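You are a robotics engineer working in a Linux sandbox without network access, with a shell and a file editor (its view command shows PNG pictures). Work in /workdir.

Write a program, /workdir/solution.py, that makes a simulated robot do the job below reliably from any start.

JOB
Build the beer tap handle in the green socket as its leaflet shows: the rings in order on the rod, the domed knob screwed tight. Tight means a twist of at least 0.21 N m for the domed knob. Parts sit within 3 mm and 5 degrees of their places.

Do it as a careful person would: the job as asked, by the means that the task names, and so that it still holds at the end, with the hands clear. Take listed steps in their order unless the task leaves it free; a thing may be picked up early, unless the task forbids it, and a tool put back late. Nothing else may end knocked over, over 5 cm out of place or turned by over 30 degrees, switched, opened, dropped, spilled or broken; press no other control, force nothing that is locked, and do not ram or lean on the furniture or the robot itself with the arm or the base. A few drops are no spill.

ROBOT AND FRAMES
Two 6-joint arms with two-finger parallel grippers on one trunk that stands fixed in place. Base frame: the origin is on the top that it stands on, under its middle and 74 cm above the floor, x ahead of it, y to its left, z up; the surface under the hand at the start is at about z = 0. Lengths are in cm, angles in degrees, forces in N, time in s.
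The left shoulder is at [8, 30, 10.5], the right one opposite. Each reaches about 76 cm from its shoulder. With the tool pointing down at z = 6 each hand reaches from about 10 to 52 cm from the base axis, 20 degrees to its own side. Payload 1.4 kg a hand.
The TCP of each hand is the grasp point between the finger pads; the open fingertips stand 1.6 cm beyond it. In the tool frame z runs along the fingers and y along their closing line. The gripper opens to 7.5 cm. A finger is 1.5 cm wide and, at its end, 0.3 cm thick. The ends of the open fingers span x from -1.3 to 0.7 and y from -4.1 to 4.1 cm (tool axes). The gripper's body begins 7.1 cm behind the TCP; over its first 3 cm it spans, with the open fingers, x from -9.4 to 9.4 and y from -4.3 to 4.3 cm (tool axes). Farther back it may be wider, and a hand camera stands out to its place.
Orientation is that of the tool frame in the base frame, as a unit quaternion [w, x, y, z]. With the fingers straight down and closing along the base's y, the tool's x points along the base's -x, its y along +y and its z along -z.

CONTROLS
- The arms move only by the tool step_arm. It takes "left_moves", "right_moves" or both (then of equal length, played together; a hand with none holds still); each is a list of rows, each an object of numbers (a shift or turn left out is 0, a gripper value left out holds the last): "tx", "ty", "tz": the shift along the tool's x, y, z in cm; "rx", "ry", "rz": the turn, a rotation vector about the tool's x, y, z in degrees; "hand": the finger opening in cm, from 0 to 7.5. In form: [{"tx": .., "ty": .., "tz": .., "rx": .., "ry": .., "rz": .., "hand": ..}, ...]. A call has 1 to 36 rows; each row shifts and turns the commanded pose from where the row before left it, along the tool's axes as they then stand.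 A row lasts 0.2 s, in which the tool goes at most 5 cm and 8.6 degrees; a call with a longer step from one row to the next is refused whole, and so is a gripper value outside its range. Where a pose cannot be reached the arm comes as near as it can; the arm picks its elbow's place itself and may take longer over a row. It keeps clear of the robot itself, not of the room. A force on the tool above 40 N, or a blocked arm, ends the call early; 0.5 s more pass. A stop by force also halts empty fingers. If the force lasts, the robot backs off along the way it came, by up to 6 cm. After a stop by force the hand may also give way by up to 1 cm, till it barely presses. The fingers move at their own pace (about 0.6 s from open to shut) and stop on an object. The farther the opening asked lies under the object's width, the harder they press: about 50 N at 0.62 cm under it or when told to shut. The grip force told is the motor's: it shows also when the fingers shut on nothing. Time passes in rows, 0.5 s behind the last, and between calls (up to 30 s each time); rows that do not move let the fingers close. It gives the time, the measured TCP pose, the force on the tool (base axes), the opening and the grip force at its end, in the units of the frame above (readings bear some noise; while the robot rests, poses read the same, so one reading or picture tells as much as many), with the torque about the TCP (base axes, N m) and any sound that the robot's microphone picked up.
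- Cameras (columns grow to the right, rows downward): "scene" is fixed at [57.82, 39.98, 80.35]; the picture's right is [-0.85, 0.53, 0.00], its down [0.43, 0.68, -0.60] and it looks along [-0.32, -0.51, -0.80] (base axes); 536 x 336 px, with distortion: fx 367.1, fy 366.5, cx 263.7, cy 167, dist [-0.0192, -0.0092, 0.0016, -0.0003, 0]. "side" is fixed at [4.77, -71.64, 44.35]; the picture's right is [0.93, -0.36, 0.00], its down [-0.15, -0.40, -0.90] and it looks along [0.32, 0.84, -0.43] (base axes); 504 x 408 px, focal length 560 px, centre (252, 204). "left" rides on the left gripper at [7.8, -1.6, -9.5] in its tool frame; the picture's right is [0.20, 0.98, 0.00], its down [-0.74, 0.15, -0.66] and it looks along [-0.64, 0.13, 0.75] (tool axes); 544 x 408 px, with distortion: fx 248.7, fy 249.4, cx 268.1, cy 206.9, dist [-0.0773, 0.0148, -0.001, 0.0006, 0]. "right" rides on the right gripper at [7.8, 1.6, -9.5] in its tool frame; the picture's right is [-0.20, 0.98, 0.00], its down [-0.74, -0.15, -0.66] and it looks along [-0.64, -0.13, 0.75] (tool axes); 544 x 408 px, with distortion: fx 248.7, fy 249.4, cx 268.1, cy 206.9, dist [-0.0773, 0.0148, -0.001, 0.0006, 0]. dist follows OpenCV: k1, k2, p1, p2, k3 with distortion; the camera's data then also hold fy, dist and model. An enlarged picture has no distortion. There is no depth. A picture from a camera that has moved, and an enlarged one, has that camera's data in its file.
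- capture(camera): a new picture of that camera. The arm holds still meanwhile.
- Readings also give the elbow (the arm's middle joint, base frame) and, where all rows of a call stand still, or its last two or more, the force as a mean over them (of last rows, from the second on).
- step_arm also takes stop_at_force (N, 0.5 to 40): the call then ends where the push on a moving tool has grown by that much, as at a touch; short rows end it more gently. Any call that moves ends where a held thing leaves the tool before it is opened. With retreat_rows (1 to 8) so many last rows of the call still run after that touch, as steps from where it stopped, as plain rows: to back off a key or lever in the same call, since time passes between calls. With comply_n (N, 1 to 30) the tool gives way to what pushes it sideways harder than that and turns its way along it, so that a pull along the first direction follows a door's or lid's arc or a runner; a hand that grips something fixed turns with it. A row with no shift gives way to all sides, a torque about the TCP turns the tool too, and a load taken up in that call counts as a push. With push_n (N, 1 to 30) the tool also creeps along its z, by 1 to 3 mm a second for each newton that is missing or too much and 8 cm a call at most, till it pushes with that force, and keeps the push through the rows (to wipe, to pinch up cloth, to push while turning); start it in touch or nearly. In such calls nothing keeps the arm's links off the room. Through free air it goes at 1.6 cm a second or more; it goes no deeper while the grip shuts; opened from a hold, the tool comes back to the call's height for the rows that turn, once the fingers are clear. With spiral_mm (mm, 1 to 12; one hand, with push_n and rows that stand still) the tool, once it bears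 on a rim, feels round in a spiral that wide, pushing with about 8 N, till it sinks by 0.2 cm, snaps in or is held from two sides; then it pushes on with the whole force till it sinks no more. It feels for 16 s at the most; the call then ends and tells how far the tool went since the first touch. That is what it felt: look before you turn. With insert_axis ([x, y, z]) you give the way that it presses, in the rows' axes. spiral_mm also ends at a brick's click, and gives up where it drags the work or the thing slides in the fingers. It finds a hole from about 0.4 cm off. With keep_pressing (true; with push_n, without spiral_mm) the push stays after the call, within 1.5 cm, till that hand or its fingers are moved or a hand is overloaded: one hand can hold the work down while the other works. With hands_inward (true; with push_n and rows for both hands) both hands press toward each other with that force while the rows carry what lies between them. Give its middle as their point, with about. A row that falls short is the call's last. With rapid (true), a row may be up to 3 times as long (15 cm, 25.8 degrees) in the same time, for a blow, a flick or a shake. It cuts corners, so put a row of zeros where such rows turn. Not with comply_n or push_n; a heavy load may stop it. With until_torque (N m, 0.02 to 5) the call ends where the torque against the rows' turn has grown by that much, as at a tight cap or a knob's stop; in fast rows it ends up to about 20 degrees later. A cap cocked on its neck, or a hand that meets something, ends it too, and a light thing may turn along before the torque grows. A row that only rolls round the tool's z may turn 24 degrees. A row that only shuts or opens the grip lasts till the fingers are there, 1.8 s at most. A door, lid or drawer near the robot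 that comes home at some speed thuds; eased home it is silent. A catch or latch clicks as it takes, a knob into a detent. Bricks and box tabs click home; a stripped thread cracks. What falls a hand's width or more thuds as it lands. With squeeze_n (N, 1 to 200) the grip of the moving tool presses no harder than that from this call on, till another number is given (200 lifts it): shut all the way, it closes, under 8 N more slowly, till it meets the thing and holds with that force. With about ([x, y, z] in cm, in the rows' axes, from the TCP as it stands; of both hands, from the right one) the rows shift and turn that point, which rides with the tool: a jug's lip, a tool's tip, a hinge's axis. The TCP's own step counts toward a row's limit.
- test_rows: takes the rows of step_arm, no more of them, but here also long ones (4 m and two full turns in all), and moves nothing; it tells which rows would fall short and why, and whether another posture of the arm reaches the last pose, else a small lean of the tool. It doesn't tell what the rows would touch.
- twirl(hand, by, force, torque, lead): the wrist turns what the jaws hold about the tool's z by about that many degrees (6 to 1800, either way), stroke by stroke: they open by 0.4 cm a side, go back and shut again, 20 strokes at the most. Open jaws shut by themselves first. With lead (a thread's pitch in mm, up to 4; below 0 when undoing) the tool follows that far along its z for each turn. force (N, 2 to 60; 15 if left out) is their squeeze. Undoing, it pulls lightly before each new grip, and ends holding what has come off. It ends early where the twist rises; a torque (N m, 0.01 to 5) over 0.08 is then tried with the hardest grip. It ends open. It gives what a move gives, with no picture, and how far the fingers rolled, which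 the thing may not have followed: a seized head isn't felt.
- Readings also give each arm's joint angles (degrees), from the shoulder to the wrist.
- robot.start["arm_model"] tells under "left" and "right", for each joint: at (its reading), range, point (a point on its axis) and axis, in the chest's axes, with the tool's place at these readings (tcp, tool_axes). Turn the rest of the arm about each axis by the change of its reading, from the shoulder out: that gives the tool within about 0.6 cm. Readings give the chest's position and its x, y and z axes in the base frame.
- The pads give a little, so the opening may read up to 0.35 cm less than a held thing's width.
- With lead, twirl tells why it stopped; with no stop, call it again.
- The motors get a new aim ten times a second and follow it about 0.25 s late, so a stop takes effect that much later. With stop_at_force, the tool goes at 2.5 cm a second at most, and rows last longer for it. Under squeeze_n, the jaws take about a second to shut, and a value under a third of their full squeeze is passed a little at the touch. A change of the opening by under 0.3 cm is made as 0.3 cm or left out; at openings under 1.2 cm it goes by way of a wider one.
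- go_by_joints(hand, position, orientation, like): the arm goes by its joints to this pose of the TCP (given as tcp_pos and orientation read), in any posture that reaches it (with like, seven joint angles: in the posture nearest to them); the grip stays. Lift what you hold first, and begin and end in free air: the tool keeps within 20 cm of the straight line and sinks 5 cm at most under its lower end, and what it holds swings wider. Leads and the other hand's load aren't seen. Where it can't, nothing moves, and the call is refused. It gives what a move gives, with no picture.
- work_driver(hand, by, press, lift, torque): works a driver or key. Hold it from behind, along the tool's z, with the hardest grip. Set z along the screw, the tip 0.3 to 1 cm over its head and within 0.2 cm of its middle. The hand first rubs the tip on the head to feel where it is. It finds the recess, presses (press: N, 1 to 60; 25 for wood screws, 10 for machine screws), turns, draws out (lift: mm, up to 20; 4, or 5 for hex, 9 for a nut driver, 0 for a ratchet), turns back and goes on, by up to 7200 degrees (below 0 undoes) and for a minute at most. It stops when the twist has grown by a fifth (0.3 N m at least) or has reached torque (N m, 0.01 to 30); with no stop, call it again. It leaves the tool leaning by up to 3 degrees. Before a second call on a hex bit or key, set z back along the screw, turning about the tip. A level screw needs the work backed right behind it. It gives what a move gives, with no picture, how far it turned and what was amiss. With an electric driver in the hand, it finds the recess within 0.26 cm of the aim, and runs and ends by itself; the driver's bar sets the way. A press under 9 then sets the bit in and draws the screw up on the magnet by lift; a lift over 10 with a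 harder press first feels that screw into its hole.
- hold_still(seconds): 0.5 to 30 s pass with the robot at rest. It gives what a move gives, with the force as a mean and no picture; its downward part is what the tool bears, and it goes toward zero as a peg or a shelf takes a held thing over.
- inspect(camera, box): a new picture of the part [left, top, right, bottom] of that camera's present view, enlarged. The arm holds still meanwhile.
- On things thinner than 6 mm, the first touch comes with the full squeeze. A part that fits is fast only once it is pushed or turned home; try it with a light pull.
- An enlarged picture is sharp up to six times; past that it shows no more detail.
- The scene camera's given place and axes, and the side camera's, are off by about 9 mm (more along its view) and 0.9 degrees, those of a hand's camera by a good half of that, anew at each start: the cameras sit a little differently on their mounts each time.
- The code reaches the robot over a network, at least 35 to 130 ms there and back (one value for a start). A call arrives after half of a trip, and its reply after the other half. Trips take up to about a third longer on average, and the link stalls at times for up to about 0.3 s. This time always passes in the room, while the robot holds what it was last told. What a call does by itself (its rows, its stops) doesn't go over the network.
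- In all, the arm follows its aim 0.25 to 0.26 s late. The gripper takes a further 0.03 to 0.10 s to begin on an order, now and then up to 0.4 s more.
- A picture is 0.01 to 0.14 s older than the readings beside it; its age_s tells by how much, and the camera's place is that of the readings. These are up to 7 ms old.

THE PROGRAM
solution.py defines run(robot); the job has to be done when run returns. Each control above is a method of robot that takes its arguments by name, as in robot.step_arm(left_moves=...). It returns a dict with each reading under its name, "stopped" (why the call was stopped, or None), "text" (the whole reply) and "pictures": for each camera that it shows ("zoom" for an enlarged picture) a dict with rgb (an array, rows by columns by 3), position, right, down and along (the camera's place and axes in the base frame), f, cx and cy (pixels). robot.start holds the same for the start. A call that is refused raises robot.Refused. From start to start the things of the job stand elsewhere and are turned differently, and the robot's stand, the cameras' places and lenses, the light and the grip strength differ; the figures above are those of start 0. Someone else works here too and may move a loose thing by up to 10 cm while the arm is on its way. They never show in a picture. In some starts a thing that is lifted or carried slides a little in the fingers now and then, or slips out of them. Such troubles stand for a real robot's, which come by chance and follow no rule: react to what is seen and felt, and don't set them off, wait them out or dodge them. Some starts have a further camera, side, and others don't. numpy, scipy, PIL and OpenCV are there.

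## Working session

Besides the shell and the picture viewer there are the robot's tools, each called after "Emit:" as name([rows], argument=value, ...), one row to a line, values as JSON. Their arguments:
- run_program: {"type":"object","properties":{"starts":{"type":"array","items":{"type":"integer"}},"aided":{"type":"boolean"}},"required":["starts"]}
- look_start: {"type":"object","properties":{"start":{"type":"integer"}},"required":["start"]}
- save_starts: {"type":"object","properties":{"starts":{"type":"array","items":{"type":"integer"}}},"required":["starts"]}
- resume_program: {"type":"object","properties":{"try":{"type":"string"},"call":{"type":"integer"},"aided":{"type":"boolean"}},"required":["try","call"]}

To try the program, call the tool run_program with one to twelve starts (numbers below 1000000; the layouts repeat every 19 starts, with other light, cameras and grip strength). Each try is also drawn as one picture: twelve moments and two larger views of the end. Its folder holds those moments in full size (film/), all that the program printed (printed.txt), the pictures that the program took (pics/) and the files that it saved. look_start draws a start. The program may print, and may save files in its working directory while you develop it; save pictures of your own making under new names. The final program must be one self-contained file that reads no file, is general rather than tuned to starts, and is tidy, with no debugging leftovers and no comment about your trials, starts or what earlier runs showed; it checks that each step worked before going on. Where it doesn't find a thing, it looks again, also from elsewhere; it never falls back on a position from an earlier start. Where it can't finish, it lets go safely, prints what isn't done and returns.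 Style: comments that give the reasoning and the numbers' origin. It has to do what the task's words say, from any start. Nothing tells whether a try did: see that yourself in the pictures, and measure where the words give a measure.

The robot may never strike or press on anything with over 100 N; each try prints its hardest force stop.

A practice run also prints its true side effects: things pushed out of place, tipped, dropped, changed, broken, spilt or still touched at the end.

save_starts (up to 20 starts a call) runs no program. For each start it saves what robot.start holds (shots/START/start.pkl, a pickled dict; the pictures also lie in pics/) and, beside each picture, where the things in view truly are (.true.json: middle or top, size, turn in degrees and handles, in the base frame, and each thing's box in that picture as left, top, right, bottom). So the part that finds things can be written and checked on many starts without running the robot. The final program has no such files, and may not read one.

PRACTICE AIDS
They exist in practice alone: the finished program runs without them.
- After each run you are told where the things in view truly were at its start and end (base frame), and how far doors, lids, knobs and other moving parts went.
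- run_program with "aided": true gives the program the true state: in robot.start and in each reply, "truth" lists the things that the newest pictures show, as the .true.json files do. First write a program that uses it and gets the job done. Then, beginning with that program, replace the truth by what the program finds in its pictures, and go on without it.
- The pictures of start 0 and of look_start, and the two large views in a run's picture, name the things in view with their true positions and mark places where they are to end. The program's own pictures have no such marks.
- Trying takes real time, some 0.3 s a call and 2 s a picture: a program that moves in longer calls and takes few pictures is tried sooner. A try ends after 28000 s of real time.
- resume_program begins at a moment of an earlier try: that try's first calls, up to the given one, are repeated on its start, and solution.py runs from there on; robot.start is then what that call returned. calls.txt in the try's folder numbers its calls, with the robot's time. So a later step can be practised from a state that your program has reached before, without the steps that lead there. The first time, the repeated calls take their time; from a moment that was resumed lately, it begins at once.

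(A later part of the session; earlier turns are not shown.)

```bash
cd /workdir && ls && wc -l src/*.py && cat src/a_head.py src/b_things.py
```

```text
__pycache__
build.sh
dev
pics
runs
shots
solution.py
src
start0
tab.py
   92 src/a_head.py
  120 src/b_things.py
  165 src/c_vision.py
  310 src/d_arm.py
  116 src/e_room.py
  250 src/f_find.py
  429 src/g_job.py
 1482 total
"""Builds the beer tap handle: rod into the socket, six rings onto the rod, knob screwed tight.

Lengths are in cm, forces in N; angles are in radians unless a name or comment says degrees.
"""
import functools
import itertools
from dataclasses import dataclass

import cv2
import numpy as np
from scipy import ndimage
from scipy.optimize import least_squares
from scipy.spatial.transform import Rotation

UP = np.array([0.0, 0.0, 1.0])
EYE = np.eye(3)


class Trouble(Exception):
    """A step did not work; the message says what was seen or felt."""


# ---------------------------------------------------------------- geometry

def rot(vector):
    return Rotation.from_rotvec(vector).as_matrix()


def rotvec(matrix):
    return Rotation.from_matrix(matrix).as_rotvec()


def unit(v):
    return v / (np.linalg.norm(v, axis=-1, keepdims=True) + 1e-12)


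def grid(*axes):
    return np.stack(np.meshgrid(*axes, indexing="ij"), -1).reshape(-1, len(axes))


def spin(degrees):
    """Turn(s) about the vertical."""
    return rot(np.multiply.outer(np.radians(degrees), UP))


def aim(yaw, tilt):
    """Tool axes with the fingers pointing down, leaning by tilt towards the heading yaw (degrees)."""
    return spin(yaw) @ rot(np.multiply.outer(np.radians(tilt), [0, -1, 0])) @ np.diag([-1.0, 1.0, -1.0])


def heading(R):
    """The yaw of aim() that belongs to these tool axes."""
    return np.degrees(np.arctan2(-R[..., 0, 1], R[..., 1, 1]))


def lean_to(axis):
    """The shortest turn that takes the vertical to this axis."""
    return rot(unit(np.cross(UP, axis)) * np.arccos(np.clip(axis[2], -1, 1)))


def wrap(angle, period):
    return (angle + period / 2) % period - period / 2


@dataclass
class Pose:
    p: np.ndarray
    R: np.ndarray

    def __matmul__(self, other):
        return Pose(self.p + self.R @ other.p, self.R @ other.R)

    def __call__(self, points):
        return self.p + np.asarray(points) @ self.R.T

    def inverse(self):
        return Pose(-self.R.T @ self.p, self.R.T)

    def shifted(self, by):
        return Pose(self.p + by, self.R)

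    def turned(self, turn, about):
        return Pose(about + turn @ (self.p - about), turn @ self.R)

    def yaw(self):
        """Degrees from the base's x to the x axis, seen from above."""
        return np.degrees(np.arctan2(self.R[1, 0], self.R[0, 0]))

    def lean(self):
        """Degrees between the z axis and the vertical."""
        return np.degrees(np.arccos(np.clip(self.R[2, 2], -1, 1)))


# ---------------------------------------------------------------- the things of the job

@dataclass(frozen=True)
class Kind:
    """A turned part, the right way up."""
    name: str
    wall: tuple       # (radius, height) pairs from the foot up
    bore: float
    colour: tuple     # of its top against the table, in logarithms: brightness, warmth, greenness

    @property
    def height(self):
        return self.wall[-1][1]

    @property
    def radius(self):
        return max(r for r, _ in self.wall)

    def corners(self, count=48):
        """Points round the wall; the rims are bevelled, which takes 0.4 mm off at each end."""
        return np.vstack([arc(np.clip(z, 0.04, self.height - 0.04) * UP, r, count)[:, :3] for r, z in self.wall])

    def outline(self, eye):
        rows = [silhouette(self.corners(), eye, 64)]
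        for (radius, z), outward in ((self.wall[0], -1), (self.wall[-1], 1)):
            if self.bore and (eye[2] - z) * outward > 0:   # a face that the eye sees adds its bore and its near rim
                near = np.arctan2(eye[1], eye[0])
                rows += [arc(z * UP, self.bore, 20), arc(z * UP - 0.04 * outward * UP, radius, 16, near - 1.3, near + 1.3)]
        return np.vstack(rows)

    def box(self, margin):
        return grid(*[[-self.radius - margin, self.radius + margin]] * 2, [0, self.height])


# The parts in the leaflet's order, with their measures.
RINGS = [Kind("brown foot ring", ((1.25, 0), (1.45, 2.2)), 0.54, (-0.28, 0.38, -0.06)),
         Kind("pale ring", ((1.45, 0), (1.6, 1.6)), 0.54, (0.5, 0.17, 0.02)),
         Kind("red cone ring", ((1.6, 0), (1.95, 2.4)), 0.54, (-0.13, 0.8, -0.23)),
         Kind("black ring", ((1.95, 0), (2.1, 1.5)), 0.54, (-0.6, -0.02, -0.04)),
         Kind("label barrel", ((2.1, 0), (2.1, 3.0)), 0.54, (0.48, 0.2, 0.03)),
         Kind("oak shoulder ring", ((2.1, 0), (1.6, 1.6)), 0.54, (0.17, 0.58, 0.08))]
KNOB = Kind("domed knob", ((1.6, 0), (1.6, 1.6), (1.48, 2.21), (1.13, 2.73), (0.61, 3.08), (0.01, 3.2)), 0,
            (-0.37, 0.42, -0.07))
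PARTS = RINGS + [KNOB]

SOCKET_TOP, PLATE_TOP, PLATE_HALF, HEX_HOLE = 2.36, 0.89, np.array([3.47, 4.47]), 1.117


def hexagon(radius, z):
    return radius * spin(np.arange(7) * 60)[:, :, 0] + z * UP


def rectangle(half, z):
    return np.c_[np.array([(-1, -1), (1, -1), (1, 1), (-1, 1), (-1, -1)]) * half, np.full(5, z)]


def nearest_sides(corners, eye, count):
    return sorted(zip(corners[:-1], corners[1:]), key=lambda side: -(side[0] + side[1])[:2] @ eye[:2])[:count]


def socket_outline(eye):
    """The four screw heads, the hex hole's rim and the plate's edges against the table."""
    rows = [arc(centre, 0.355, 12) for centre in grid([-2.5, 2.5], [-3.5, 3.5], [1.0])]
    rows.append(path(hexagon(HEX_HOLE, SOCKET_TOP), 8))
    for a, b in nearest_sides(rectangle(PLATE_HALF, 0), eye, 4):
        middle = (a + b) / 2
        lift = 0 if (eye - middle) @ middle > 0 else PLATE_TOP * UP    # a near side shows its foot, a far one its top
        rows.append(line(0.9 * a + 0.1 * middle + lift, 0.9 * b + 0.1 * middle + lift, 14))
    return np.vstack(rows)


HOLDER_TOP, HOLDER_FLOOR = 1.97, 0.4


def holder_outline(eye):
    """The block that the rod starts in: its top, the hole's near rim, and its plate's near screws and edges."""
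    near = np.arctan2(eye[1], eye[0])
    screws = sorted(rectangle(2.2, 0.48)[:4], key=lambda centre: -centre @ eye)[:3]
    return np.vstack([path(rectangle(2.1, HOLDER_TOP), 10), arc(HOLDER_TOP * UP, 1.19, 14, near - 1.2, near + 1.2),
                      *(arc(centre, 0.355, 10) for centre in screws),
                      *(line(a, b, 12) for a, b in nearest_sides(rectangle(3.0, 0), eye, 2))])


# The rod, from its foot up: hex foot, ferrule, shaft, thread. In the socket its foot stands 1 cm above the table.
HEX_FOOT, FERRULE, FERRULE_TOP, SHAFT, SHAFT_TOP, THREAD, ROD_LENGTH = 1.1, 1.255, 3.0, 0.5, 15.0, 0.4, 16.4
ROD_SEAT = 1.0
TIP_HEIGHT = ROD_SEAT + ROD_LENGTH


def flanks(eye, radius, low, high, count):
    """The two outer edges of a cylinder about the z axis."""
    near, half = np.arctan2(eye[1], eye[0]), np.arccos(min(radius / np.hypot(eye[0], eye[1]), 1))
    sides = [radius * np.array([np.cos(a), np.sin(a), 0]) for a in (near - half, near + half)]
    return np.vstack([line(side + low * UP, side + high * UP, count) for side in sides])


def tip_outline(eye, bare=4.0):
    """The rod's upper end, bare for this length, about the middle of its end face."""
    return np.vstack([flanks(eye, SHAFT, -bare, SHAFT_TOP - ROD_LENGTH, 14), flanks(eye, THREAD, -1.0, -0.2, 8),
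                      arc(0 * UP, 0.31, 20)])


def rod_outline(eye):
    """All that shows of the rod while its foot is in a hole."""
    return np.vstack([arc(FERRULE_TOP * UP, FERRULE, 20), flanks(eye, SHAFT, FERRULE_TOP + 1, SHAFT_TOP, 30),
                      flanks(eye, THREAD, ROD_LENGTH - 1, ROD_LENGTH - 0.2, 4), arc(ROD_LENGTH * UP, 0.31, 10)])


def foot_outline(eye):
    """The lower end of the held rod. The chrome mirrors its surroundings, so only these edges can be trusted."""
    sides = nearest_sides(hexagon(HEX_FOOT, 0), eye, 3)
    return np.vstack([*(line(a, b, count) for (a, b), count in zip(sides, (12, 12, 6))),
                      *(line(corner, corner + 1.6 * UP, 5) for corner in sides[0]),
                      arc(FERRULE_TOP * UP, FERRULE, 24), flanks(eye, SHAFT, FERRULE_TOP + 0.2, FERRULE_TOP + 3, 8)])


def about(outline, origin):
    """The same outline, about another origin."""
    return lambda eye: outline(eye + origin) - np.r_[origin, 0, 0, 0]
```

```bash
cd /workdir && cat src/d_arm.py src/e_room.py
```

```text
# ---------------------------------------------------------------- arms

class Chain:
    """One arm's joints as the robot describes them. All methods take many postures at once."""

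    def __init__(self, start, name):
        model, chest, axes = start["arm_model"][name], np.array(start["chest position"]), np.array(start["chest axes"])
        self.used = [i for i, (low, high) in enumerate(model["range"]) if high > low]
        self.rest = np.radians(model["at"])[self.used]
        self.low, self.high = np.radians(model["range"])[self.used].T
        self.points = np.array(model["point"])[self.used] @ axes + chest
        self.axes = unit(np.array(model["axis"])[self.used] @ axes)
        self.tool = Pose(np.array(model["tcp"]) @ axes + chest,
                         Rotation.from_matrix((np.array(model["tool_axes"]) @ axes).T).as_matrix())

    def frames(self, q):
        """The tool's place and axes, and each joint's axis and a point on it."""
        q = np.atleast_2d(q)
        turns = rot((self.axes * (q - self.rest)[:, :, None]).reshape(-1, 3)).reshape(len(q), 6, 3, 3)
        R, shift = np.tile(EYE, (len(q), 1, 1)), np.zeros((len(q), 3))
        axes, points = np.empty((2, len(q), 6, 3))
        for i in range(6):
            axes[:, i], points[:, i] = R @ self.axes[i], R @ self.points[i] + shift
            R = R @ turns[:, i]
            shift = points[:, i] - R @ self.points[i]
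        return R @ self.tool.p + shift, R @ self.tool.R, axes, points

    def solve(self, p, R, seed=None, frames=None):
        """Joint angles for tool poses, and the degrees left to the nearest joint limit (negative: no reach)."""
        p = np.atleast_2d(p)
        R = np.broadcast_to(R, (len(p), 3, 3))
        if seed is None:                                   # the start posture, swung and rolled towards the pose
            wrist = p + R @ ((self.points[4] - self.tool.p) @ self.tool.R) - self.points[0]
            swing = np.arctan2(wrist[:, 1], wrist[:, 0])
            seed = np.tile(self.rest, (len(p), 1))
            seed[:, 0] = swing * self.axes[0, 2]
            seed[:, 5] = wrap(np.radians(heading(R)) - swing, 2 * np.pi) * self.axes[5, 2]
        q = np.array(np.broadcast_to(seed, (len(p), 6)))
        for _ in range(30):                                # damped Newton steps; a radian counts like 20 cm
            at, turned, axes, points = (frames or self.frames)(q)
            miss = np.c_[p - at, 20 * rotvec(R @ turned.transpose(0, 2, 1))]
            if np.abs(miss).max() < 1e-3:
                break
            J = np.concatenate([np.cross(axes, at[:, None] - points), 20 * axes], 2)
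            step = np.linalg.solve(J @ J.transpose(0, 2, 1) + 0.2 * np.eye(6), J @ miss[:, :, None])[:, :, 0]
            q += step * np.minimum(1, 0.4 / (np.abs(step).max(1, keepdims=True) + 1e-9))
        slack = np.degrees(np.minimum(q - self.low, self.high - q).min(1))
        return q, np.where(np.abs(miss).max(1) < 0.02, slack, -99)


# A finger's sections along the tool's z: (z, how far back in x, thickness). Measured in the hand cameras' pictures.
FINGER = [(1.6, -0.8, 0.3), (0.5, -1.7, 0.5), (-1.0, -2.8, 0.8), (-2.5, -4.4, 1.4), (-4.0, -6.6, 1.9),
          (-5.5, -9.8, 2.4), (-6.6, -9.8, 2.4)]


def finger_points(side, width):
    return np.vstack([grid(np.linspace(back, 0.55, int((0.55 - back) / 1.5) + 2),
                           side * (width / 2 + np.array([0, thick])), [z]) for z, back, thick in FINGER])


def finger_outline(width):
    """The edges of both fingers that face the hand camera, in the tool's axes."""
    outer = np.array([[0.49, 0.31, 1.6], [0.51, 0.8, -1.25], [0.57, 2.32, -5.0]]) + [0, width / 2, 0]
    inner = np.array([[0.39, 0.06, 1.6], [-0.75, 0.05, 1.6], [-3.19, 0.05, -1.8]]) + [0, width / 2, 0]
    rows = np.vstack([path(outer, 14), line(outer[0], inner[0], 4), line(*inner[:2], 6), line(*inner[1:], 16)])
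    return np.vstack([rows, rows * [1, -1, 1, 1, -1, 1]])


class Arm:
    """Moves one arm in true coordinates, in spite of soft joints and readings that are some degrees off."""

    # How far each joint's command must lead before the joint slides, and how much stiffer than the motor's
    # spring the friction holds until then. Both were measured as command minus reading after moves.
    DEAD_BAND = np.radians([0.3, 0.55, 0.55, 0.42, 0.38, 0.35])
    STICKING = np.array([1.2, 1.8, 1.8, 1.8, 1.6, 1.4])
    # The plausible size of each error that calibration solves for, six numbers each: the joints' zeros, their sag
    # under the hand's weight, their scale, the base's pose (the socket defines the frame) and the camera's mount.
    ERROR_SPREAD = np.array([[0.03] * 6, [0.015] * 6, [0.01] * 6, [2, 2, 0.5, 0.015, 0.015, 0.02],
                             [0.5, 0.5, 0.5, 0.008, 0.008, 0.008]])

    def __init__(self, robot, name):
        self.robot, self.name, self.side = robot, name, 1 if name == "left" else -1
        self.chain = Chain(robot.start, name)
        self.lens = View(robot.start["pictures"][name])
        self.mount = self.chain.tool.inverse() @ self.lens.pose
        self.errors = np.zeros((5, 6))
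        self.sightings = []              # (joints, camera pose as the socket's picture gives it, socket's middle)
        self.tcp_in_camera = None
        self.load = np.zeros((0, 3))     # corner points of what the hand holds, in the tool's axes
        self.bias = np.zeros(6)          # the part of command minus reading that is not friction
        self.read(robot.start)
        self.command = self.q.copy()

    # -- where the hand truly is

    def frames(self, q, errors=None):
        zeros, sag, scale, base, _ = self.errors if errors is None else errors
        p, R, axes, points = self.chain.frames(q)
        weight_at = p + R @ [-4.4, 0, -14]
        moment = (np.cross(weight_at[:, None] - points, -UP) * axes).sum(2) / 30
        p, R, axes, points = self.chain.frames(q + zeros + sag * moment + scale * (q - self.chain.rest))
        stand = Pose(base[:3], EYE).turned(rot(base[3:]), self.chain.points[0] + base[:3])
        return stand(p), stand.R @ R, axes @ stand.R.T, stand(points)

    def tool(self, q=None):
        p, R, _, _ = self.frames(self.q if q is None else q)
        return Pose(p[0], R[0])

    def true_mount(self, errors=None):
        off = (self.errors if errors is None else errors)[4]
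        return Pose(self.mount.p + off[:3], rot(off[3:]) @ self.mount.R)

    def camera(self, q=None):
        return self.tool(q) @ self.true_mount()

    def solve(self, p, R, seed=None):
        return self.chain.solve(p, R, seed, self.frames)

    def bearing(self, point):
        """Degrees from the base's x to the point, seen from the shoulder."""
        return np.degrees(np.arctan2(*(point - self.chain.points[0])[1::-1]))

    def ready(self):
        return len(self.sightings) >= 3 and self.tcp_in_camera is not None

    def calibrate(self):
        """Fits the errors to the sightings of the socket (good to 0.5 mm and 0.25 degrees) and of the fingers."""
        q = np.array([s[0] for s in self.sightings])
        seen_R = np.array([s[1].R for s in self.sightings])
        marks = np.array([s[2] for s in self.sightings])
        in_camera = np.array([pose.inverse()(mark) for _, pose, mark in self.sightings])

        def misfit(x):
            errors = x.reshape(5, 6) * self.ERROR_SPREAD
            mount = self.true_mount(errors)
            p, R, _, _ = self.frames(q, errors)
            shift = p + np.einsum("nij,nj->ni", R, mount(in_camera)) - marks
            turn = np.degrees(rotvec(seen_R @ (R @ mount.R).transpose(0, 2, 1)))
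            fingers = [] if self.tcp_in_camera is None else (mount.inverse().p - self.tcp_in_camera) / [0.02, 0.02, 0.06]
            return np.r_[shift.ravel() / 0.05, turn.ravel() / 0.25, fingers, x]

        best = least_squares(misfit, (self.errors / self.ERROR_SPREAD).ravel(), loss="soft_l1", f_scale=3, max_nfev=15)
        self.errors = best.x.reshape(5, 6) * self.ERROR_SPREAD

    def sight_fingers(self):
        """Finds how the camera sits on the hand from the empty fingers' outline at two openings."""
        sights = []
        for width in (4.0, 7.5):
            self.grip(width)
            view = View(self.robot.inspect(camera=self.name, box=[160, 120, 400, 300])["pictures"]["zoom"])
            view.pose = Pose(np.zeros(3), EYE)
            sights.append((view, lambda eye, rows=finger_outline(self.width): rows))
        given = self.mount.inverse()
        guess, _ = match(*sights[1], [given.shifted([0, 0, d]) for d in np.arange(-1.6, 1.7, 0.4)], 1.5)
        pose, share = fit(sights, guess, [0.5] * 3 + [0.004] * 3, given, spans=(12, 10, 8, 6, 4, 3, 2, 2))
        if share > 0.5:
            self.tcp_in_camera = pose.p

    # -- pictures

    def look(self, points=None):
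        """A picture from the hand camera, enlarged on these points if any are given."""
        if points is None:
            view = View(self.robot.capture(camera=self.name)["pictures"][self.name])
        else:
            self.lens.pose, size = self.camera(), self.lens.size
            pixels = np.clip(self.lens.pixels(points), 0, size)
            low, high = pixels.min(0), pixels.max(0)
            half = size / 2 * np.clip(((high - low) / size).max(), 1 / 6, 0.9)     # sharp up to six times
            middle = np.clip((low + high) / 2, half, size - half)
            box = [int(b) for b in np.r_[middle - half, middle + half]]
            view = View(self.robot.inspect(camera=self.name, box=box)["pictures"]["zoom"])
        read = view.pose @ self.mount.inverse()            # a picture tells the pose with more digits than a reply
        self.q = view.q = self.chain.solve(read.p, read.R, self.q)[0][0]
        view.pose = self.camera()
        view.hidden = self.hand_mask(view)
        return view

    def hand_mask(self, view):
        mask, to_camera = np.zeros(view.hidden.shape, np.uint8), self.true_mount().inverse()
        body = grid([-9.8, -4, 1], np.linspace(-5.5, 5.5, 5), [-6, -9])
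        for points in (finger_points(-1, self.width), finger_points(1, self.width), body, self.load):
            if len(points):
                cv2.fillConvexPoly(mask, cv2.convexHull(view.project(to_camera(points)).astype(np.int32)), 1)
        return cv2.dilate(mask, np.ones((7, 7), np.uint8))

    # -- moving

    def read(self, reply):
        w, x, y, z = reply[self.name + "_orientation"]
        joints = np.radians(reply[self.name + "_joint angles"])[self.chain.used]
        self.q = self.chain.solve(reply[self.name + "_tcp_pos"], Rotation.from_quat([x, y, z, w]).as_matrix(), joints)[0][0]
        self.width = reply[self.name + "_gripper_width"]
        self.force = np.array(reply[self.name + "_wrist_force"])
        self.torque = np.array(reply[self.name + "_torque"])
        self.reply = reply

    def send(self, commands, **options):
        """Plays joint commands as rows. Raises Trouble if the robot cuts the move short."""
        for first in range(0, len(commands), 36):
            batch = np.vstack([self.command, commands[first:first + 36]])
            p, R, _, _ = self.chain.frames(batch)
            back = R[:-1].transpose(0, 2, 1)
            steps = np.c_[np.einsum("nij,nj->ni", back, np.diff(p, axis=0)), np.degrees(rotvec(back @ R[1:]))]
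            rows = [dict(zip(("tx", "ty", "tz", "rx", "ry", "rz"), step.tolist())) for step in steps]
            self.call(rows, **options)
            self.command = batch[-1]

    def call(self, rows, **options):
        try:
            reply = self.robot.step_arm(**{self.name + "_moves": rows}, **options)
        except self.robot.Refused as refusal:
            raise Trouble(f"a move of the {self.name} arm was refused: {refusal}") from refusal
        self.read(reply)
        if reply["stopped"] or "out of reach" in reply["text"]:
            self.command, self.bias = self.q.copy(), np.zeros(6)       # the robot starts anew from where it stands
            raise Trouble(f"the {self.name} arm stopped short: {reply['stopped'] or 'out of reach'}")

    def grip(self, width, squeeze=200):
        self.call([{"hand": float(width)}, {}, {}], squeeze_n=squeeze)

    def follow(self, postures, free=True):
        """Goes through the postures, each joint's command leading by what its friction takes."""
        lead, before, commands = self.command - self.q - self.bias, self.q, []
        for q in postures:
            wanted = lead + self.STICKING * (q - before)
            lead, before = np.clip(wanted, -self.DEAD_BAND, self.DEAD_BAND), q
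            commands.append(q + self.bias + lead)
        self.send(np.array(commands))
        if free:                         # a joint that slid and still missed shows an offset, such as a load's sag
            slid = np.abs(lead) > 0.99 * self.DEAD_BAND
            self.bias = np.clip(self.bias + 0.7 * slid * (postures[-1] - self.q), -0.03, 0.03)

    def glide(self, pose, pace=1.5, free=True):
        """A straight move, at most pace cm and three times as many degrees a row."""
        now = self.tool()
        turn = rotvec(pose.R @ now.R.T)
        count = int(max(np.linalg.norm(pose.p - now.p), np.degrees(np.linalg.norm(turn)) / 3) / pace) + 1
        part = np.arange(1, count + 1)[:, None] / count
        postures, slack = self.solve(now.p + part * (pose.p - now.p), rot(part * turn) @ now.R, self.q)
        if slack.min() < 0:
            raise Trouble(f"the {self.name} arm cannot reach along the line")
        self.follow(postures, free)

    def settle(self, pose, within=0.04, tries=6):
        """Corrects in free air till the tool is this near the pose; a degree counts like 0.15 cm."""
        for _ in range(tries):
            now = self.tool()
            if max(np.linalg.norm(pose.p - now.p), 0.15 * np.degrees(np.linalg.norm(rotvec(pose.R @ now.R.T)))) < within:
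                return
            self.glide(pose)

    def shake(self, strength=2.0, count=10):
        """A fading tremor about the command. It leaves the joints free of friction, and works a part into a fit."""
        swings = np.r_[np.linspace(strength, 0.1, count) * (-1.0) ** np.arange(count), 0]
        self.send(self.command + swings[:, None] * self.DEAD_BAND)

    # -- keeping clear

    def clearance(self, postures, room, width=None, skip=()):
        """For each posture, the least distance of hand, load and forearm from the things in the room."""
        width = self.width if width is None else width
        camera = self.mount.p + [0.8, 0, -0.9]
        hand = np.vstack([finger_points(-1, width), finger_points(1, width), self.load,
                          grid(np.linspace(-9.4, 0.8, 8), np.linspace(-4.5, 4.5, 7), [-7.1, -9.8]),
                          camera + grid([-1.5, 0, 1.5], [-1.5, 1.5], [-1.5, 0, 1.5]), np.linspace([-1.5, 0, -13], camera, 8)])
        p, R, _, joints = self.frames(postures)
        back = R.transpose(0, 2, 1)
        forearm = joints[:, 2:3] + np.linspace(0.3, 1, 7)[:, None] * (joints[:, 3:4] - joints[:, 2:3])
        links = np.concatenate([p[:, None] + grid([-4.4], [0], [-12, -15, -18]) @ back, joints[:, 4:5], forearm], 1)
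        return np.minimum(room.distance(p[:, None] + hand @ back, skip).min(1),
                          room.distance(links, skip).min(1) - 4.2)     # the links are 8.4 cm thick

    def route(self, goal, room, skip=()):
        """Postures that lead to goal with 1.5 cm to spare (less only if an end has less), or None."""
        ends = np.array([self.q, goal])
        need = min(1.5, self.clearance(ends, room, skip=skip).min() - 0.3)

        def free(a, b):
            return self.clearance(np.linspace(a, b, int(np.abs(a - b).max() / 0.03) + 3), room, skip=skip).min() > need

        if free(*ends):
            return list(ends)
        p, R, _, _ = self.frames(ends)
        random = np.random.default_rng(0)
        for attempt in range(150):       # up and over, ever higher and wider
            via = p + random.normal(0, min(attempt / 10, 6), (2, 3))
            via[:, 2] = random.uniform(np.minimum(p[:, 2], 23), np.minimum(p[:, 2] + 4 + attempt, 25))
            via, slack = self.solve(via, R if attempt % 2 else aim(heading(R), 28))
            if slack.min() > 3 and free(ends[0], via[0]) and free(via[1], ends[1]) and free(*via):
                return [ends[0], *via, ends[1]]
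        return None

    def travel(self, goal, room, skip=()):
        """Goes to the posture round the things in the room. Tells whether there was a way."""
        way = self.route(goal, room, skip)
        if way is None:
            return False
        postures = []
        for a, b in zip(way[:-1], way[1:]):
            p, R, _, _ = self.frames(np.linspace(a, b, 21))
            shift = 20 * np.linalg.norm(np.diff(p, axis=0), axis=1).max()
            turn = 20 * np.degrees(np.linalg.norm(rotvec(R[:-1].transpose(0, 2, 1) @ R[1:]), axis=1).max())
            part = np.linspace(0, 1, int(max(shift / 3, turn / 5.5)) + 3)[1:, None]
            part -= 0.04 * np.sin(2 * np.pi * part)        # softer at both ends, a quarter faster between
            postures += list(a + part * (b - a))
        self.follow(np.array(postures))
        return True



# ---------------------------------------------------------------- the room

def shade(colour):
    """Brightness, warmth and greenness of a difference of log colours."""
    red, green, blue = np.moveaxis(colour, -1, 0)
    return np.stack([(red + green + blue) / 3, red - blue, green - (red + blue) / 2], -1)


class TopView:
    """A picture redrawn as a map of a level plane, each place's colour taken against its surroundings."""
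    CELL = 0.25
    XS, YS = np.arange(2, 66, CELL), np.arange(-56, 56, CELL)

    def __init__(self, view, z, surroundings):
        self.points = grid(self.XS, self.YS, [z]).reshape(len(self.XS), len(self.YS), 3)
        pixels = view.pixels(self.points)
        self.range = np.linalg.norm(self.points - view.pose.p, axis=2)
        self.shown = view.shows(pixels)
        colour = view.sample(pixels)
        nearest = ndimage.distance_transform_edt(~self.shown[::2, ::2], return_distances=False, return_indices=True)
        coarse = np.uint8(90 * (colour[::2, ::2][tuple(nearest)] - 2.9))
        table = cv2.resize(cv2.medianBlur(coarse, 2 * surroundings + 1), self.shown.shape[::-1]) / 90 + 2.9
        self.shade = shade(colour - table)

    def blobs(self, mask, least, most):
        """The points of each patch of mask whose area lies between least and most."""
        labels, count = ndimage.label(ndimage.binary_opening(mask & self.shown))
        areas = np.bincount(labels.ravel()) * self.CELL ** 2
        return [self.points[labels == i] for i in range(1, count + 1) if least < areas[i] < most]

    def spots(self, apart):
        """Places that stand out from the table while the circle at this distance round them does not; best first."""
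        contrast = np.float32(np.linalg.norm(self.shade * [1, 1.4, 1.6], axis=2) * self.shown)

        def mean(low, high):
            radius = np.hypot(*np.ogrid[-24:25, -24:25]) * self.CELL
            ring = np.float32((radius >= low) & (radius < high))
            part = cv2.filter2D(np.float32(self.shown), -1, ring / ring.sum())
            return cv2.filter2D(contrast, -1, ring / ring.sum()) / np.maximum(part, 0.01), part

        (inner, inner_shown), (outer, outer_shown) = mean(0, apart - 2.3), mean(apart - 0.5, apart + 0.5)
        score = (inner - 1.5 * outer) * (inner_shown > 0.9) * (outer_shown > 0.4) * (self.range < 50)
        peaks = (score == ndimage.maximum_filter(score, 15)) & (score > 0.1)
        return self.points[peaks][np.argsort(-score[peaks])]


class Room:
    """What the arms have to keep clear of: upright posts for known things, a map of heights for all others."""
    XS, YS, ZS = np.arange(0.0, 72), np.arange(-64.0, 64), np.arange(0.5, 45)      # the map's cells, of 1 cm
    FLOOR = grid(XS, YS, [0]).reshape(len(XS), len(YS), 3)

    def __init__(self, arms):
        self.posts = {"column": (0, 0, 6, 60)}                        # name: x, y, radius, height
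        self.posts.update({arm.name + " base": (*arm.chain.points[0, :2], 6, 14) for arm in arms})
        self.map = None
        self.least_height = 17.5         # till the rod, the kit's tallest thing, is found, the hands keep above it

    def distance(self, points, skip=()):
        """From the nearest thing. Unless skipped, the table counts as high enough to cover a part that was moved."""
        x, y, z = np.moveaxis(points, -1, 0)
        least = np.full(z.shape, 20.0) if "table" in skip else z - self.least_height
        if self.map is not None:
            cells = [x - self.XS[0], y - self.YS[0], z - self.ZS[0]]
            least = np.minimum(least, ndimage.map_coordinates(self.map, cells, order=1, mode="nearest"))
        for name, (px, py, radius, height) in self.posts.items():
            if name not in skip:
                aside, above = np.hypot(x - px, y - py) - radius, z - height
                outside = np.hypot(np.maximum(aside, 0), np.maximum(above, 0))
                least = np.minimum(least, outside + np.minimum(np.maximum(aside, above), 0))
        return least

    def chart(self, views_by_arm, centre):
        """Maps what stands round the work at centre."""
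        heights = self.coloured_things(views_by_arm, centre)
        for x, y, radius, _ in self.posts.values():                   # these are known better than the map would tell
            heights[np.linalg.norm(self.FLOOR - [x, y, 0], axis=2) < radius + 2.5] = 0
        heights = np.maximum(heights, self.leaflets(sum(views_by_arm, []), centre))
        far = np.linalg.norm(self.FLOOR - centre, axis=2) > 45        # too poorly seen to go low
        heights[far] = np.maximum(heights[far], 14)
        self.map = ndimage.distance_transform_edt(self.ZS > heights[..., None]) - 0.6

    def coloured_things(self, views_by_arm, centre):
        """Heights of the columns of cells that look unlike the table's grey from wherever they are seen."""
        cells = self.FLOOR.reshape(-1, 1, 3) + np.outer(self.ZS[:16], UP)
        table = centre + grid(np.arange(-16, 9, 2), np.arange(-20, 21, 2), [0])
        seen, unlike = np.zeros((2, *cells.shape[:2]))
        for views in filter(None, views_by_arm):                      # each camera has its own colour cast
            grey = np.median(np.vstack([v.sample(v.pixels(table))[v.shows(v.pixels(table))] for v in views]), 0)
            for view in views:
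                pixels = view.pixels(cells)
                seen += view.shows(pixels)
                unlike += view.shows(pixels) & (np.std(view.sample(pixels) - grey, axis=2) > 0.1)
        heights = np.cumprod((unlike >= 2) & (unlike >= 0.8 * seen), 1).sum(1).reshape(self.FLOOR.shape[:2])
        return np.where(heights >= 5, heights, 0)

    def leaflets(self, views, centre):
        """Heights of the leaflets, which lean back by 30 degrees and are 27 cm tall.

        Strip by strip, a leaflet stands at the distance at which all pictures agree on its print.
        """
        feet, slope = centre[0] + np.arange(2, 24, 0.5), np.tan(np.radians(60))
        points = grid(feet, self.YS, np.arange(2, 24, 0.5)).reshape(len(feet) * len(self.YS), -1, 3)
        points[..., 0] += points[..., 2] / slope
        total, squares, count = np.zeros((3, *points.shape[:2]))
        for view in views:
            grey, pixels = view.log.mean(2), view.pixels(points)
            detail = np.clip((cv2.GaussianBlur(grey, (0, 0), 1.2) - cv2.GaussianBlur(grey, (0, 0), 5)) / 0.08, -1, 1)
            value = view.sample(pixels, detail) * view.shows(pixels, 8)
            total, squares, count = total + value, squares + value ** 2, count + view.shows(pixels, 8)
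        shared, own = (ndimage.uniform_filter1d(a.sum(1).reshape(len(feet), -1), 3, 1)
                       for a in ((total ** 2 - squares) / np.maximum(count - 1, 1), squares * (count > 1)))
        agreement = shared / (own + 3)
        foot = ndimage.median_filter(np.where(agreement.max(0) > 0.55, feet[agreement.argmax(0)], feet[-1] + 4), 5)
        return np.clip((self.XS[:, None] + 0.5 - foot) * slope, 0, 27)
```

```bash
cd /workdir && cat src/f_find.py
```

```text
# ---------------------------------------------------------------- finding things

CELLS = grid(np.arange(7, 56, 2.0), np.arange(-48, 42, 2.0), [1.0])      # the table within the arms' reach


class Finder:
    """Knows where things are, and moves the hand cameras about to find out."""

    def __init__(self, robot):
        self.robot = robot
        self.right, self.left = self.arms = [Arm(robot, "right"), Arm(robot, "left")]
        self.room = Room(self.arms)
        self.random = np.random.default_rng(0)
        self.socket = self.holder = None                   # their poses on the table
        self.loose = list(PARTS)                           # the parts that are not yet on the rod
        self.things = {}                                   # kind: pose, for those whose place is known
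        self.last_seen = {}                                # kind: where to begin looking for it
        self.pictures = {arm: [] for arm in self.arms}     # whole pictures, for the map

    # -- getting about

    def go(self, arm, pose, skip=()):
        q, slack = arm.solve(pose.p, pose.R)
        if slack[0] < 0 or not arm.travel(q[0], self.room, skip):
            raise Trouble(f"the {arm.name} arm finds no free way")

    def park(self, arm):
        rest = Pose(arm.chain.points[0] * [1, 1, 0] + [19, 7 * arm.side, 22], aim(15 * arm.side, 25))
        if np.linalg.norm(arm.tool().p - rest.p) > 5:
            self.go(arm, rest)

    def use(self, arm):
        """Only one arm is ever out over the work."""
        self.park(self.left if arm is self.right else self.right)

    def viewpoints(self, arm, points, heights, count=600):
        """Free postures with the TCP at these heights from which the points are in sight, nearest ones only."""
        target, mount = points.mean(0), arm.true_mount()
        R = aim(arm.bearing(target) + self.random.uniform(-75, 75, count), self.random.uniform(6, 32, count))
        arm.lens.pose = mount
        rays = np.einsum("nij,nj->ni", R, arm.lens.rays(self.random.uniform([110, 30], [430, 170], (count, 2))))
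        offset = R @ mount.p
        distance = (self.random.uniform(*heights, count) + offset[:, 2] - target[2]) / np.maximum(-rays[:, 2], 0.05)
        p = target - rays * distance[:, None] - offset
        arm.lens.hidden = arm.hand_mask(arm.lens)
        good = arm.lens.shows(arm.lens.pixels((points - p[:, None]) @ R), 8).all(1) & (distance > 8) & (distance < 60)
        if not good.any():
            return []
        q, slack = arm.solve(p[good], R[good])
        free = (slack > 6) & (arm.clearance(q, self.room) > 2.2)
        return list(q[free & (distance[good] < distance[good][free].min(initial=99) + 14)])

    def tour(self, arm, points, heights, count, visited=()):
        """Stops at count viewpoints on the points, as unlike each other and those visited as can be."""
        choices, stops = self.viewpoints(arm, points, heights), []
        for _ in range(min(count, len(choices))):
            gaps = [min([np.linalg.norm(q - other) for other in [*visited, *stops]], default=-np.linalg.norm(q - arm.q))
                    for q in choices]
            stops.append(choices.pop(int(np.argmax(gaps))))
        self.use(arm)
        while stops:
            if arm.travel(stops.pop(int(np.argmin([np.linalg.norm(q - arm.q) for q in stops]))), self.room):
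                yield

    def look_round(self, arm):
        view = arm.look()
        self.pictures[arm].append(view)
        return view

    def chart(self):
        for arm, views in self.pictures.items():
            for view in views:                             # the calibration may have improved since
                view.pose = arm.camera(view.q)
        self.room.chart(list(self.pictures.values()), self.socket.p)

    # -- the socket, which is screwed down and serves as the fixed mark

    def sight_socket(self, arm, guess, reach):
        """Enlarges the socket and gives its pose as this arm sees it, or None, and the picture."""
        view = arm.look(guess(rectangle(4 + reach / 2, 1)))
        along = unit(guess.p - view.pose.p)
        poses = [Pose(guess.p + k * reach * along, spin(a * reach) @ guess.R)
                 for k in (-0.5, 0, 0.5) for a in (-1.2, 0, 1.2)]
        pose, _ = match(view, socket_outline, poses, reach)
        pose, share = fit([(view, socket_outline)], pose, [1, 1, 1, 0.1, 0.1, 0.1], spans=(12, 10, 8, 6, 4, 3, 2, 2))
        self.trace("socket", "", view, socket_outline, pose, share)
        return (pose if share > 0.65 else None), view

    def find_socket(self):
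        """Looks across the table for a green patch of the plate's size, and checks its outline in an enlargement."""
        for arm, yaw in itertools.product(self.arms, (45, 15, 60, 30)):
            self.use(arm)
            place = arm.chain.points[0] * [1, 1, 0] + [19, -yaw / 8 * arm.side, 22]
            q, slack = arm.solve(place, aim(-yaw * arm.side, 25))
            if slack[0] < 2 or not arm.travel(q[0], self.room):
                continue
            top = TopView(self.look_round(arm), PLATE_TOP, 20)
            boxes = [cv2.minAreaRect(np.float32(blob[:, :2])) for level in (0.04, 0.07, 0.12)   # sheen pales the green
                     for blob in top.blobs(top.shade[..., 2] > level, 25, 130)]
            boxes.sort(key=lambda box: np.abs(np.sort(box[1]) - 2 * PLATE_HALF).sum())
            for (x, y), (a, b), angle in boxes[:4]:
                pose, _ = self.sight_socket(arm, Pose(np.array([x, y, 0]), spin(wrap(angle + 90 * (a > b), 180))), 2.5)
                if pose is not None and pose.lean() < 12:
                    self.socket = Pose(pose.p * [1, 1, 0], spin(pose.yaw()))
                    self.room.posts.update(plate=(*pose.p[:2], 5.4, 1.1), boss=(*pose.p[:2], 2.0, SOCKET_TOP))
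                    return
        raise Trouble("the green socket was not found")

    def calibrate(self, arm, heights, count):
        """Sights the socket from count more postures, and fits the arm's errors to all sightings."""
        wanted = len(arm.sightings) + count
        for _ in range(3):
            visited = [sighting[0] for sighting in arm.sightings]
            for _ in self.tour(arm, self.socket(grid([-4, 4], [-5, 5], [0, 2])), heights, wanted - len(visited), visited):
                if arm.tcp_in_camera is None:
                    arm.sight_fingers()
                pose, view = self.sight_socket(arm, self.socket, 5.0 if len(arm.sightings) < 2 else 2.0)
                if pose is not None:
                    arm.sightings.append((view.q, self.socket @ pose.inverse() @ view.pose, self.socket(1.5 * UP)))
                    arm.calibrate()
                if self.room.map is None:
                    self.look_round(arm)
            if len(arm.sightings) >= wanted:
                break

    # -- the loose parts

    def note(self, kind, pose):
        for other in [k for k, old in self.things.items() if np.linalg.norm(old.p - pose.p) < 2.5]:
            self.forget(other)
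        self.things[kind], self.last_seen[kind] = pose, pose.p
        self.room.posts[kind.name] = (*pose.p[:2], kind.radius, kind.height)

    def forget(self, kind):
        self.things.pop(kind, None)
        self.room.posts.pop(kind.name, None)

    def recognise(self, view, kind, point, reach):
        """The pose of this part if it stands within reach of the point, and how well it fits (over 0.55: it is there)."""
        pose = Pose(point - kind.height / 2 * UP, EYE)
        for slide in (reach, 0.6):
            pose, _ = match(view, kind.outline, [view.set_down(pose, kind.height / 2)], slide)
        pose, share = fit([(view, kind.outline)], view.set_down(pose, kind.height / 2), [0.5, 0.5, 0.25, 0.003, 0.003, 0.001])
        eye = pose.inverse()(view.pose.p)
        near = np.arctan2(eye[1], eye[0])
        top = arc(kind.height * UP * (1 if kind.bore else 0.8), 0.95, 24)
        table = arc(0 * UP, kind.radius + 1.2, 24, near - 2, near + 2)
        top, table = (np.median(view.sample(view.pixels(pose(rows[:, :3]))), 0) for rows in (top, table))
        odd = np.sum(np.square((shade(top - table) - kind.colour) / [0.3, 0.3, 0.07]))    # light and sheen vary so much
        self.trace("recognise", kind.name, view, kind.outline, pose, share, odd)
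        return pose, share - 0.04 * odd - 0.3 * max(abs(pose.p[2]) - 0.5, 0)

    def examine(self, arm, point):
        """Enlarges a spot on the table and notes what stands there."""
        view = arm.look(point + grid([-4.5, 4.5], [-4.5, 4.5], [-1, 2]))
        if self.holder is None:
            guesses = [Pose(point - 1.2 * UP, spin(yaw)) for yaw in range(0, 90, 6)]
            pose = view.set_down(match(view, holder_outline, guesses, 3.0)[0], 1.2)
            pose, share = fit([(view, holder_outline)], pose, [0.5, 0.5, 0.3, 0.003, 0.003, 0.1], spans=(12, 10, 8, 6, 4, 3, 2, 2))
            self.trace("holder", "", view, holder_outline, pose, share)
            if share > 0.58:
                self.holder = pose
                self.room.posts.update(holder=(*pose.p[:2], 3.2, HOLDER_TOP), rod=(*pose.p[:2], 4.5, 17))
                return
        fits = [(*self.recognise(view, kind, point, 2.8), kind) for kind in self.loose]
        pose, score, kind = max(fits, key=lambda entry: entry[1])
        if score > 0.55:
            self.note(kind, pose)

    def scan(self, arm):
        """Examines the spots that show from where the arm stands and that no known thing explains."""
        view = self.look_round(arm)
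        top = TopView(view, 1.2, 10)
        spots = [*top.spots(3.7)[:12], *(top.spots(5.2)[:5] if self.holder is None else [])]
        examined = []
        for point in spots:
            new = all(np.linalg.norm(point - other) > 2 for other in examined)
            if new and self.room.distance(point[None], ["table", "rod", "plate"])[0] > 0.3:
                examined.append(point)
                self.examine(arm, point)
        return view

    def lookout(self, arm, wanted, count=400):
        """The posture that shows most of the wanted weight of the table's cells, and how much that is."""
        base = arm.chain.points[0] * [1, 1, 0]
        bearing, reach = self.random.uniform(-75, 35, count) * arm.side, self.random.uniform(14, 36, count)
        height = np.minimum(self.random.uniform(12, 36, count), self.random.uniform(21, 23, count))
        p = base + reach[:, None] * spin(bearing)[:, :, 0] + np.outer(height, UP)
        R = aim(bearing + self.random.uniform(-100, 100, count), self.random.uniform(0, 30, count))
        q, slack = arm.solve(p, R)
        good = (slack > 4) & (arm.clearance(q, self.room) > 2)
        arm.lens.pose = arm.true_mount()
        arm.lens.hidden = arm.hand_mask(arm.lens)
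        gain = in_plain_view(arm.lens, (CELLS - p[:, None]) @ R) @ wanted * good
        return gain.max(), q[gain.argmax()], arm

    def search(self, found, centre, spread):
        """Scans from ever new places, first round centre and then farther out, till found() holds. Tells if it does."""
        wanted = np.exp(-np.linalg.norm(CELLS - centre, axis=1) / spread) * (self.room.distance(CELLS, ["table"]) > 0)
        for _ in range(20):
            if found():
                return True
            right, left = (self.lookout(arm, wanted) for arm in self.arms)
            gain, posture, arm = left if left[0] > 2 * right[0] and self.left.ready() else right
            self.use(arm)
            if gain > 0 and arm.travel(posture, self.room):
                wanted[in_plain_view(self.scan(arm), CELLS)] *= 0.15
        return found()

    def place_of(self, kind):
        if not self.search(lambda: kind in self.things, self.last_seen.get(kind, self.socket.p), 12):
            raise Trouble(f"the {kind.name} was not found")
        return self.things[kind]

    # -- the rod

    def fit_rod(self, views):
        """The rod's pose in its holder, whose hole lets it lean by up to 15 degrees."""
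        pivot = 0.8 * UP
        outline, middle = about(rod_outline, pivot), self.holder(HOLDER_FLOOR * UP + pivot)
        leans = [rot(np.radians(lean)) for lean in grid(*[np.arange(-15, 15.1, 1.5)] * 2, [0]) if np.linalg.norm(lean) < 16]
        guesses = [match(view, outline, [Pose(middle, R) for R in leans], 0.1)[0] for view in views]
        fits = [fit([(view, outline) for view in views], guess, [0.2, 0.2, 0.1, 0.03, 0.03, 0.001]) for guess in guesses]
        pose, share = max(fits, key=lambda entry: entry[1])
        self.trace("rod", "", views[-1], outline, pose, share)
        return pose @ Pose(-pivot, EYE) if share > 0.5 else None

    def find_rod(self):
        """Looks at the rod from two sides, and from more if that does not settle it."""
        if not self.search(lambda: self.holder is not None, self.socket.p, 15):
            raise Trouble("the rod's holder was not found")
        points, views = self.holder(np.vstack([rectangle(2, 1), rectangle(1.5, 17)])), []
        for _ in range(3):
            views += [self.right.look(self.holder(np.vstack([rectangle(2, 1), rectangle(3.5, 17)])))
                      for _ in self.tour(self.right, points, (21.5, 23), 2, [view.q for view in views])]
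            rod = self.fit_rod(views) if len(views) > 1 else None
            if rod is not None:
                self.room.posts["rod"] = (*rod(ROD_LENGTH / 2 * UP)[:2], 1 + rod.lean() / 7, 17)
                return rod
        raise Trouble("the rod was not seen in its holder")

    def trace(self, *args):
        pass


def in_plain_view(view, points):
    """Whether a part at each of these points would show whole and large enough to be noticed."""
    return view.shows(view.pixels(points), 22) & (np.linalg.norm(points - view.pose.p, axis=-1) < 44)
```

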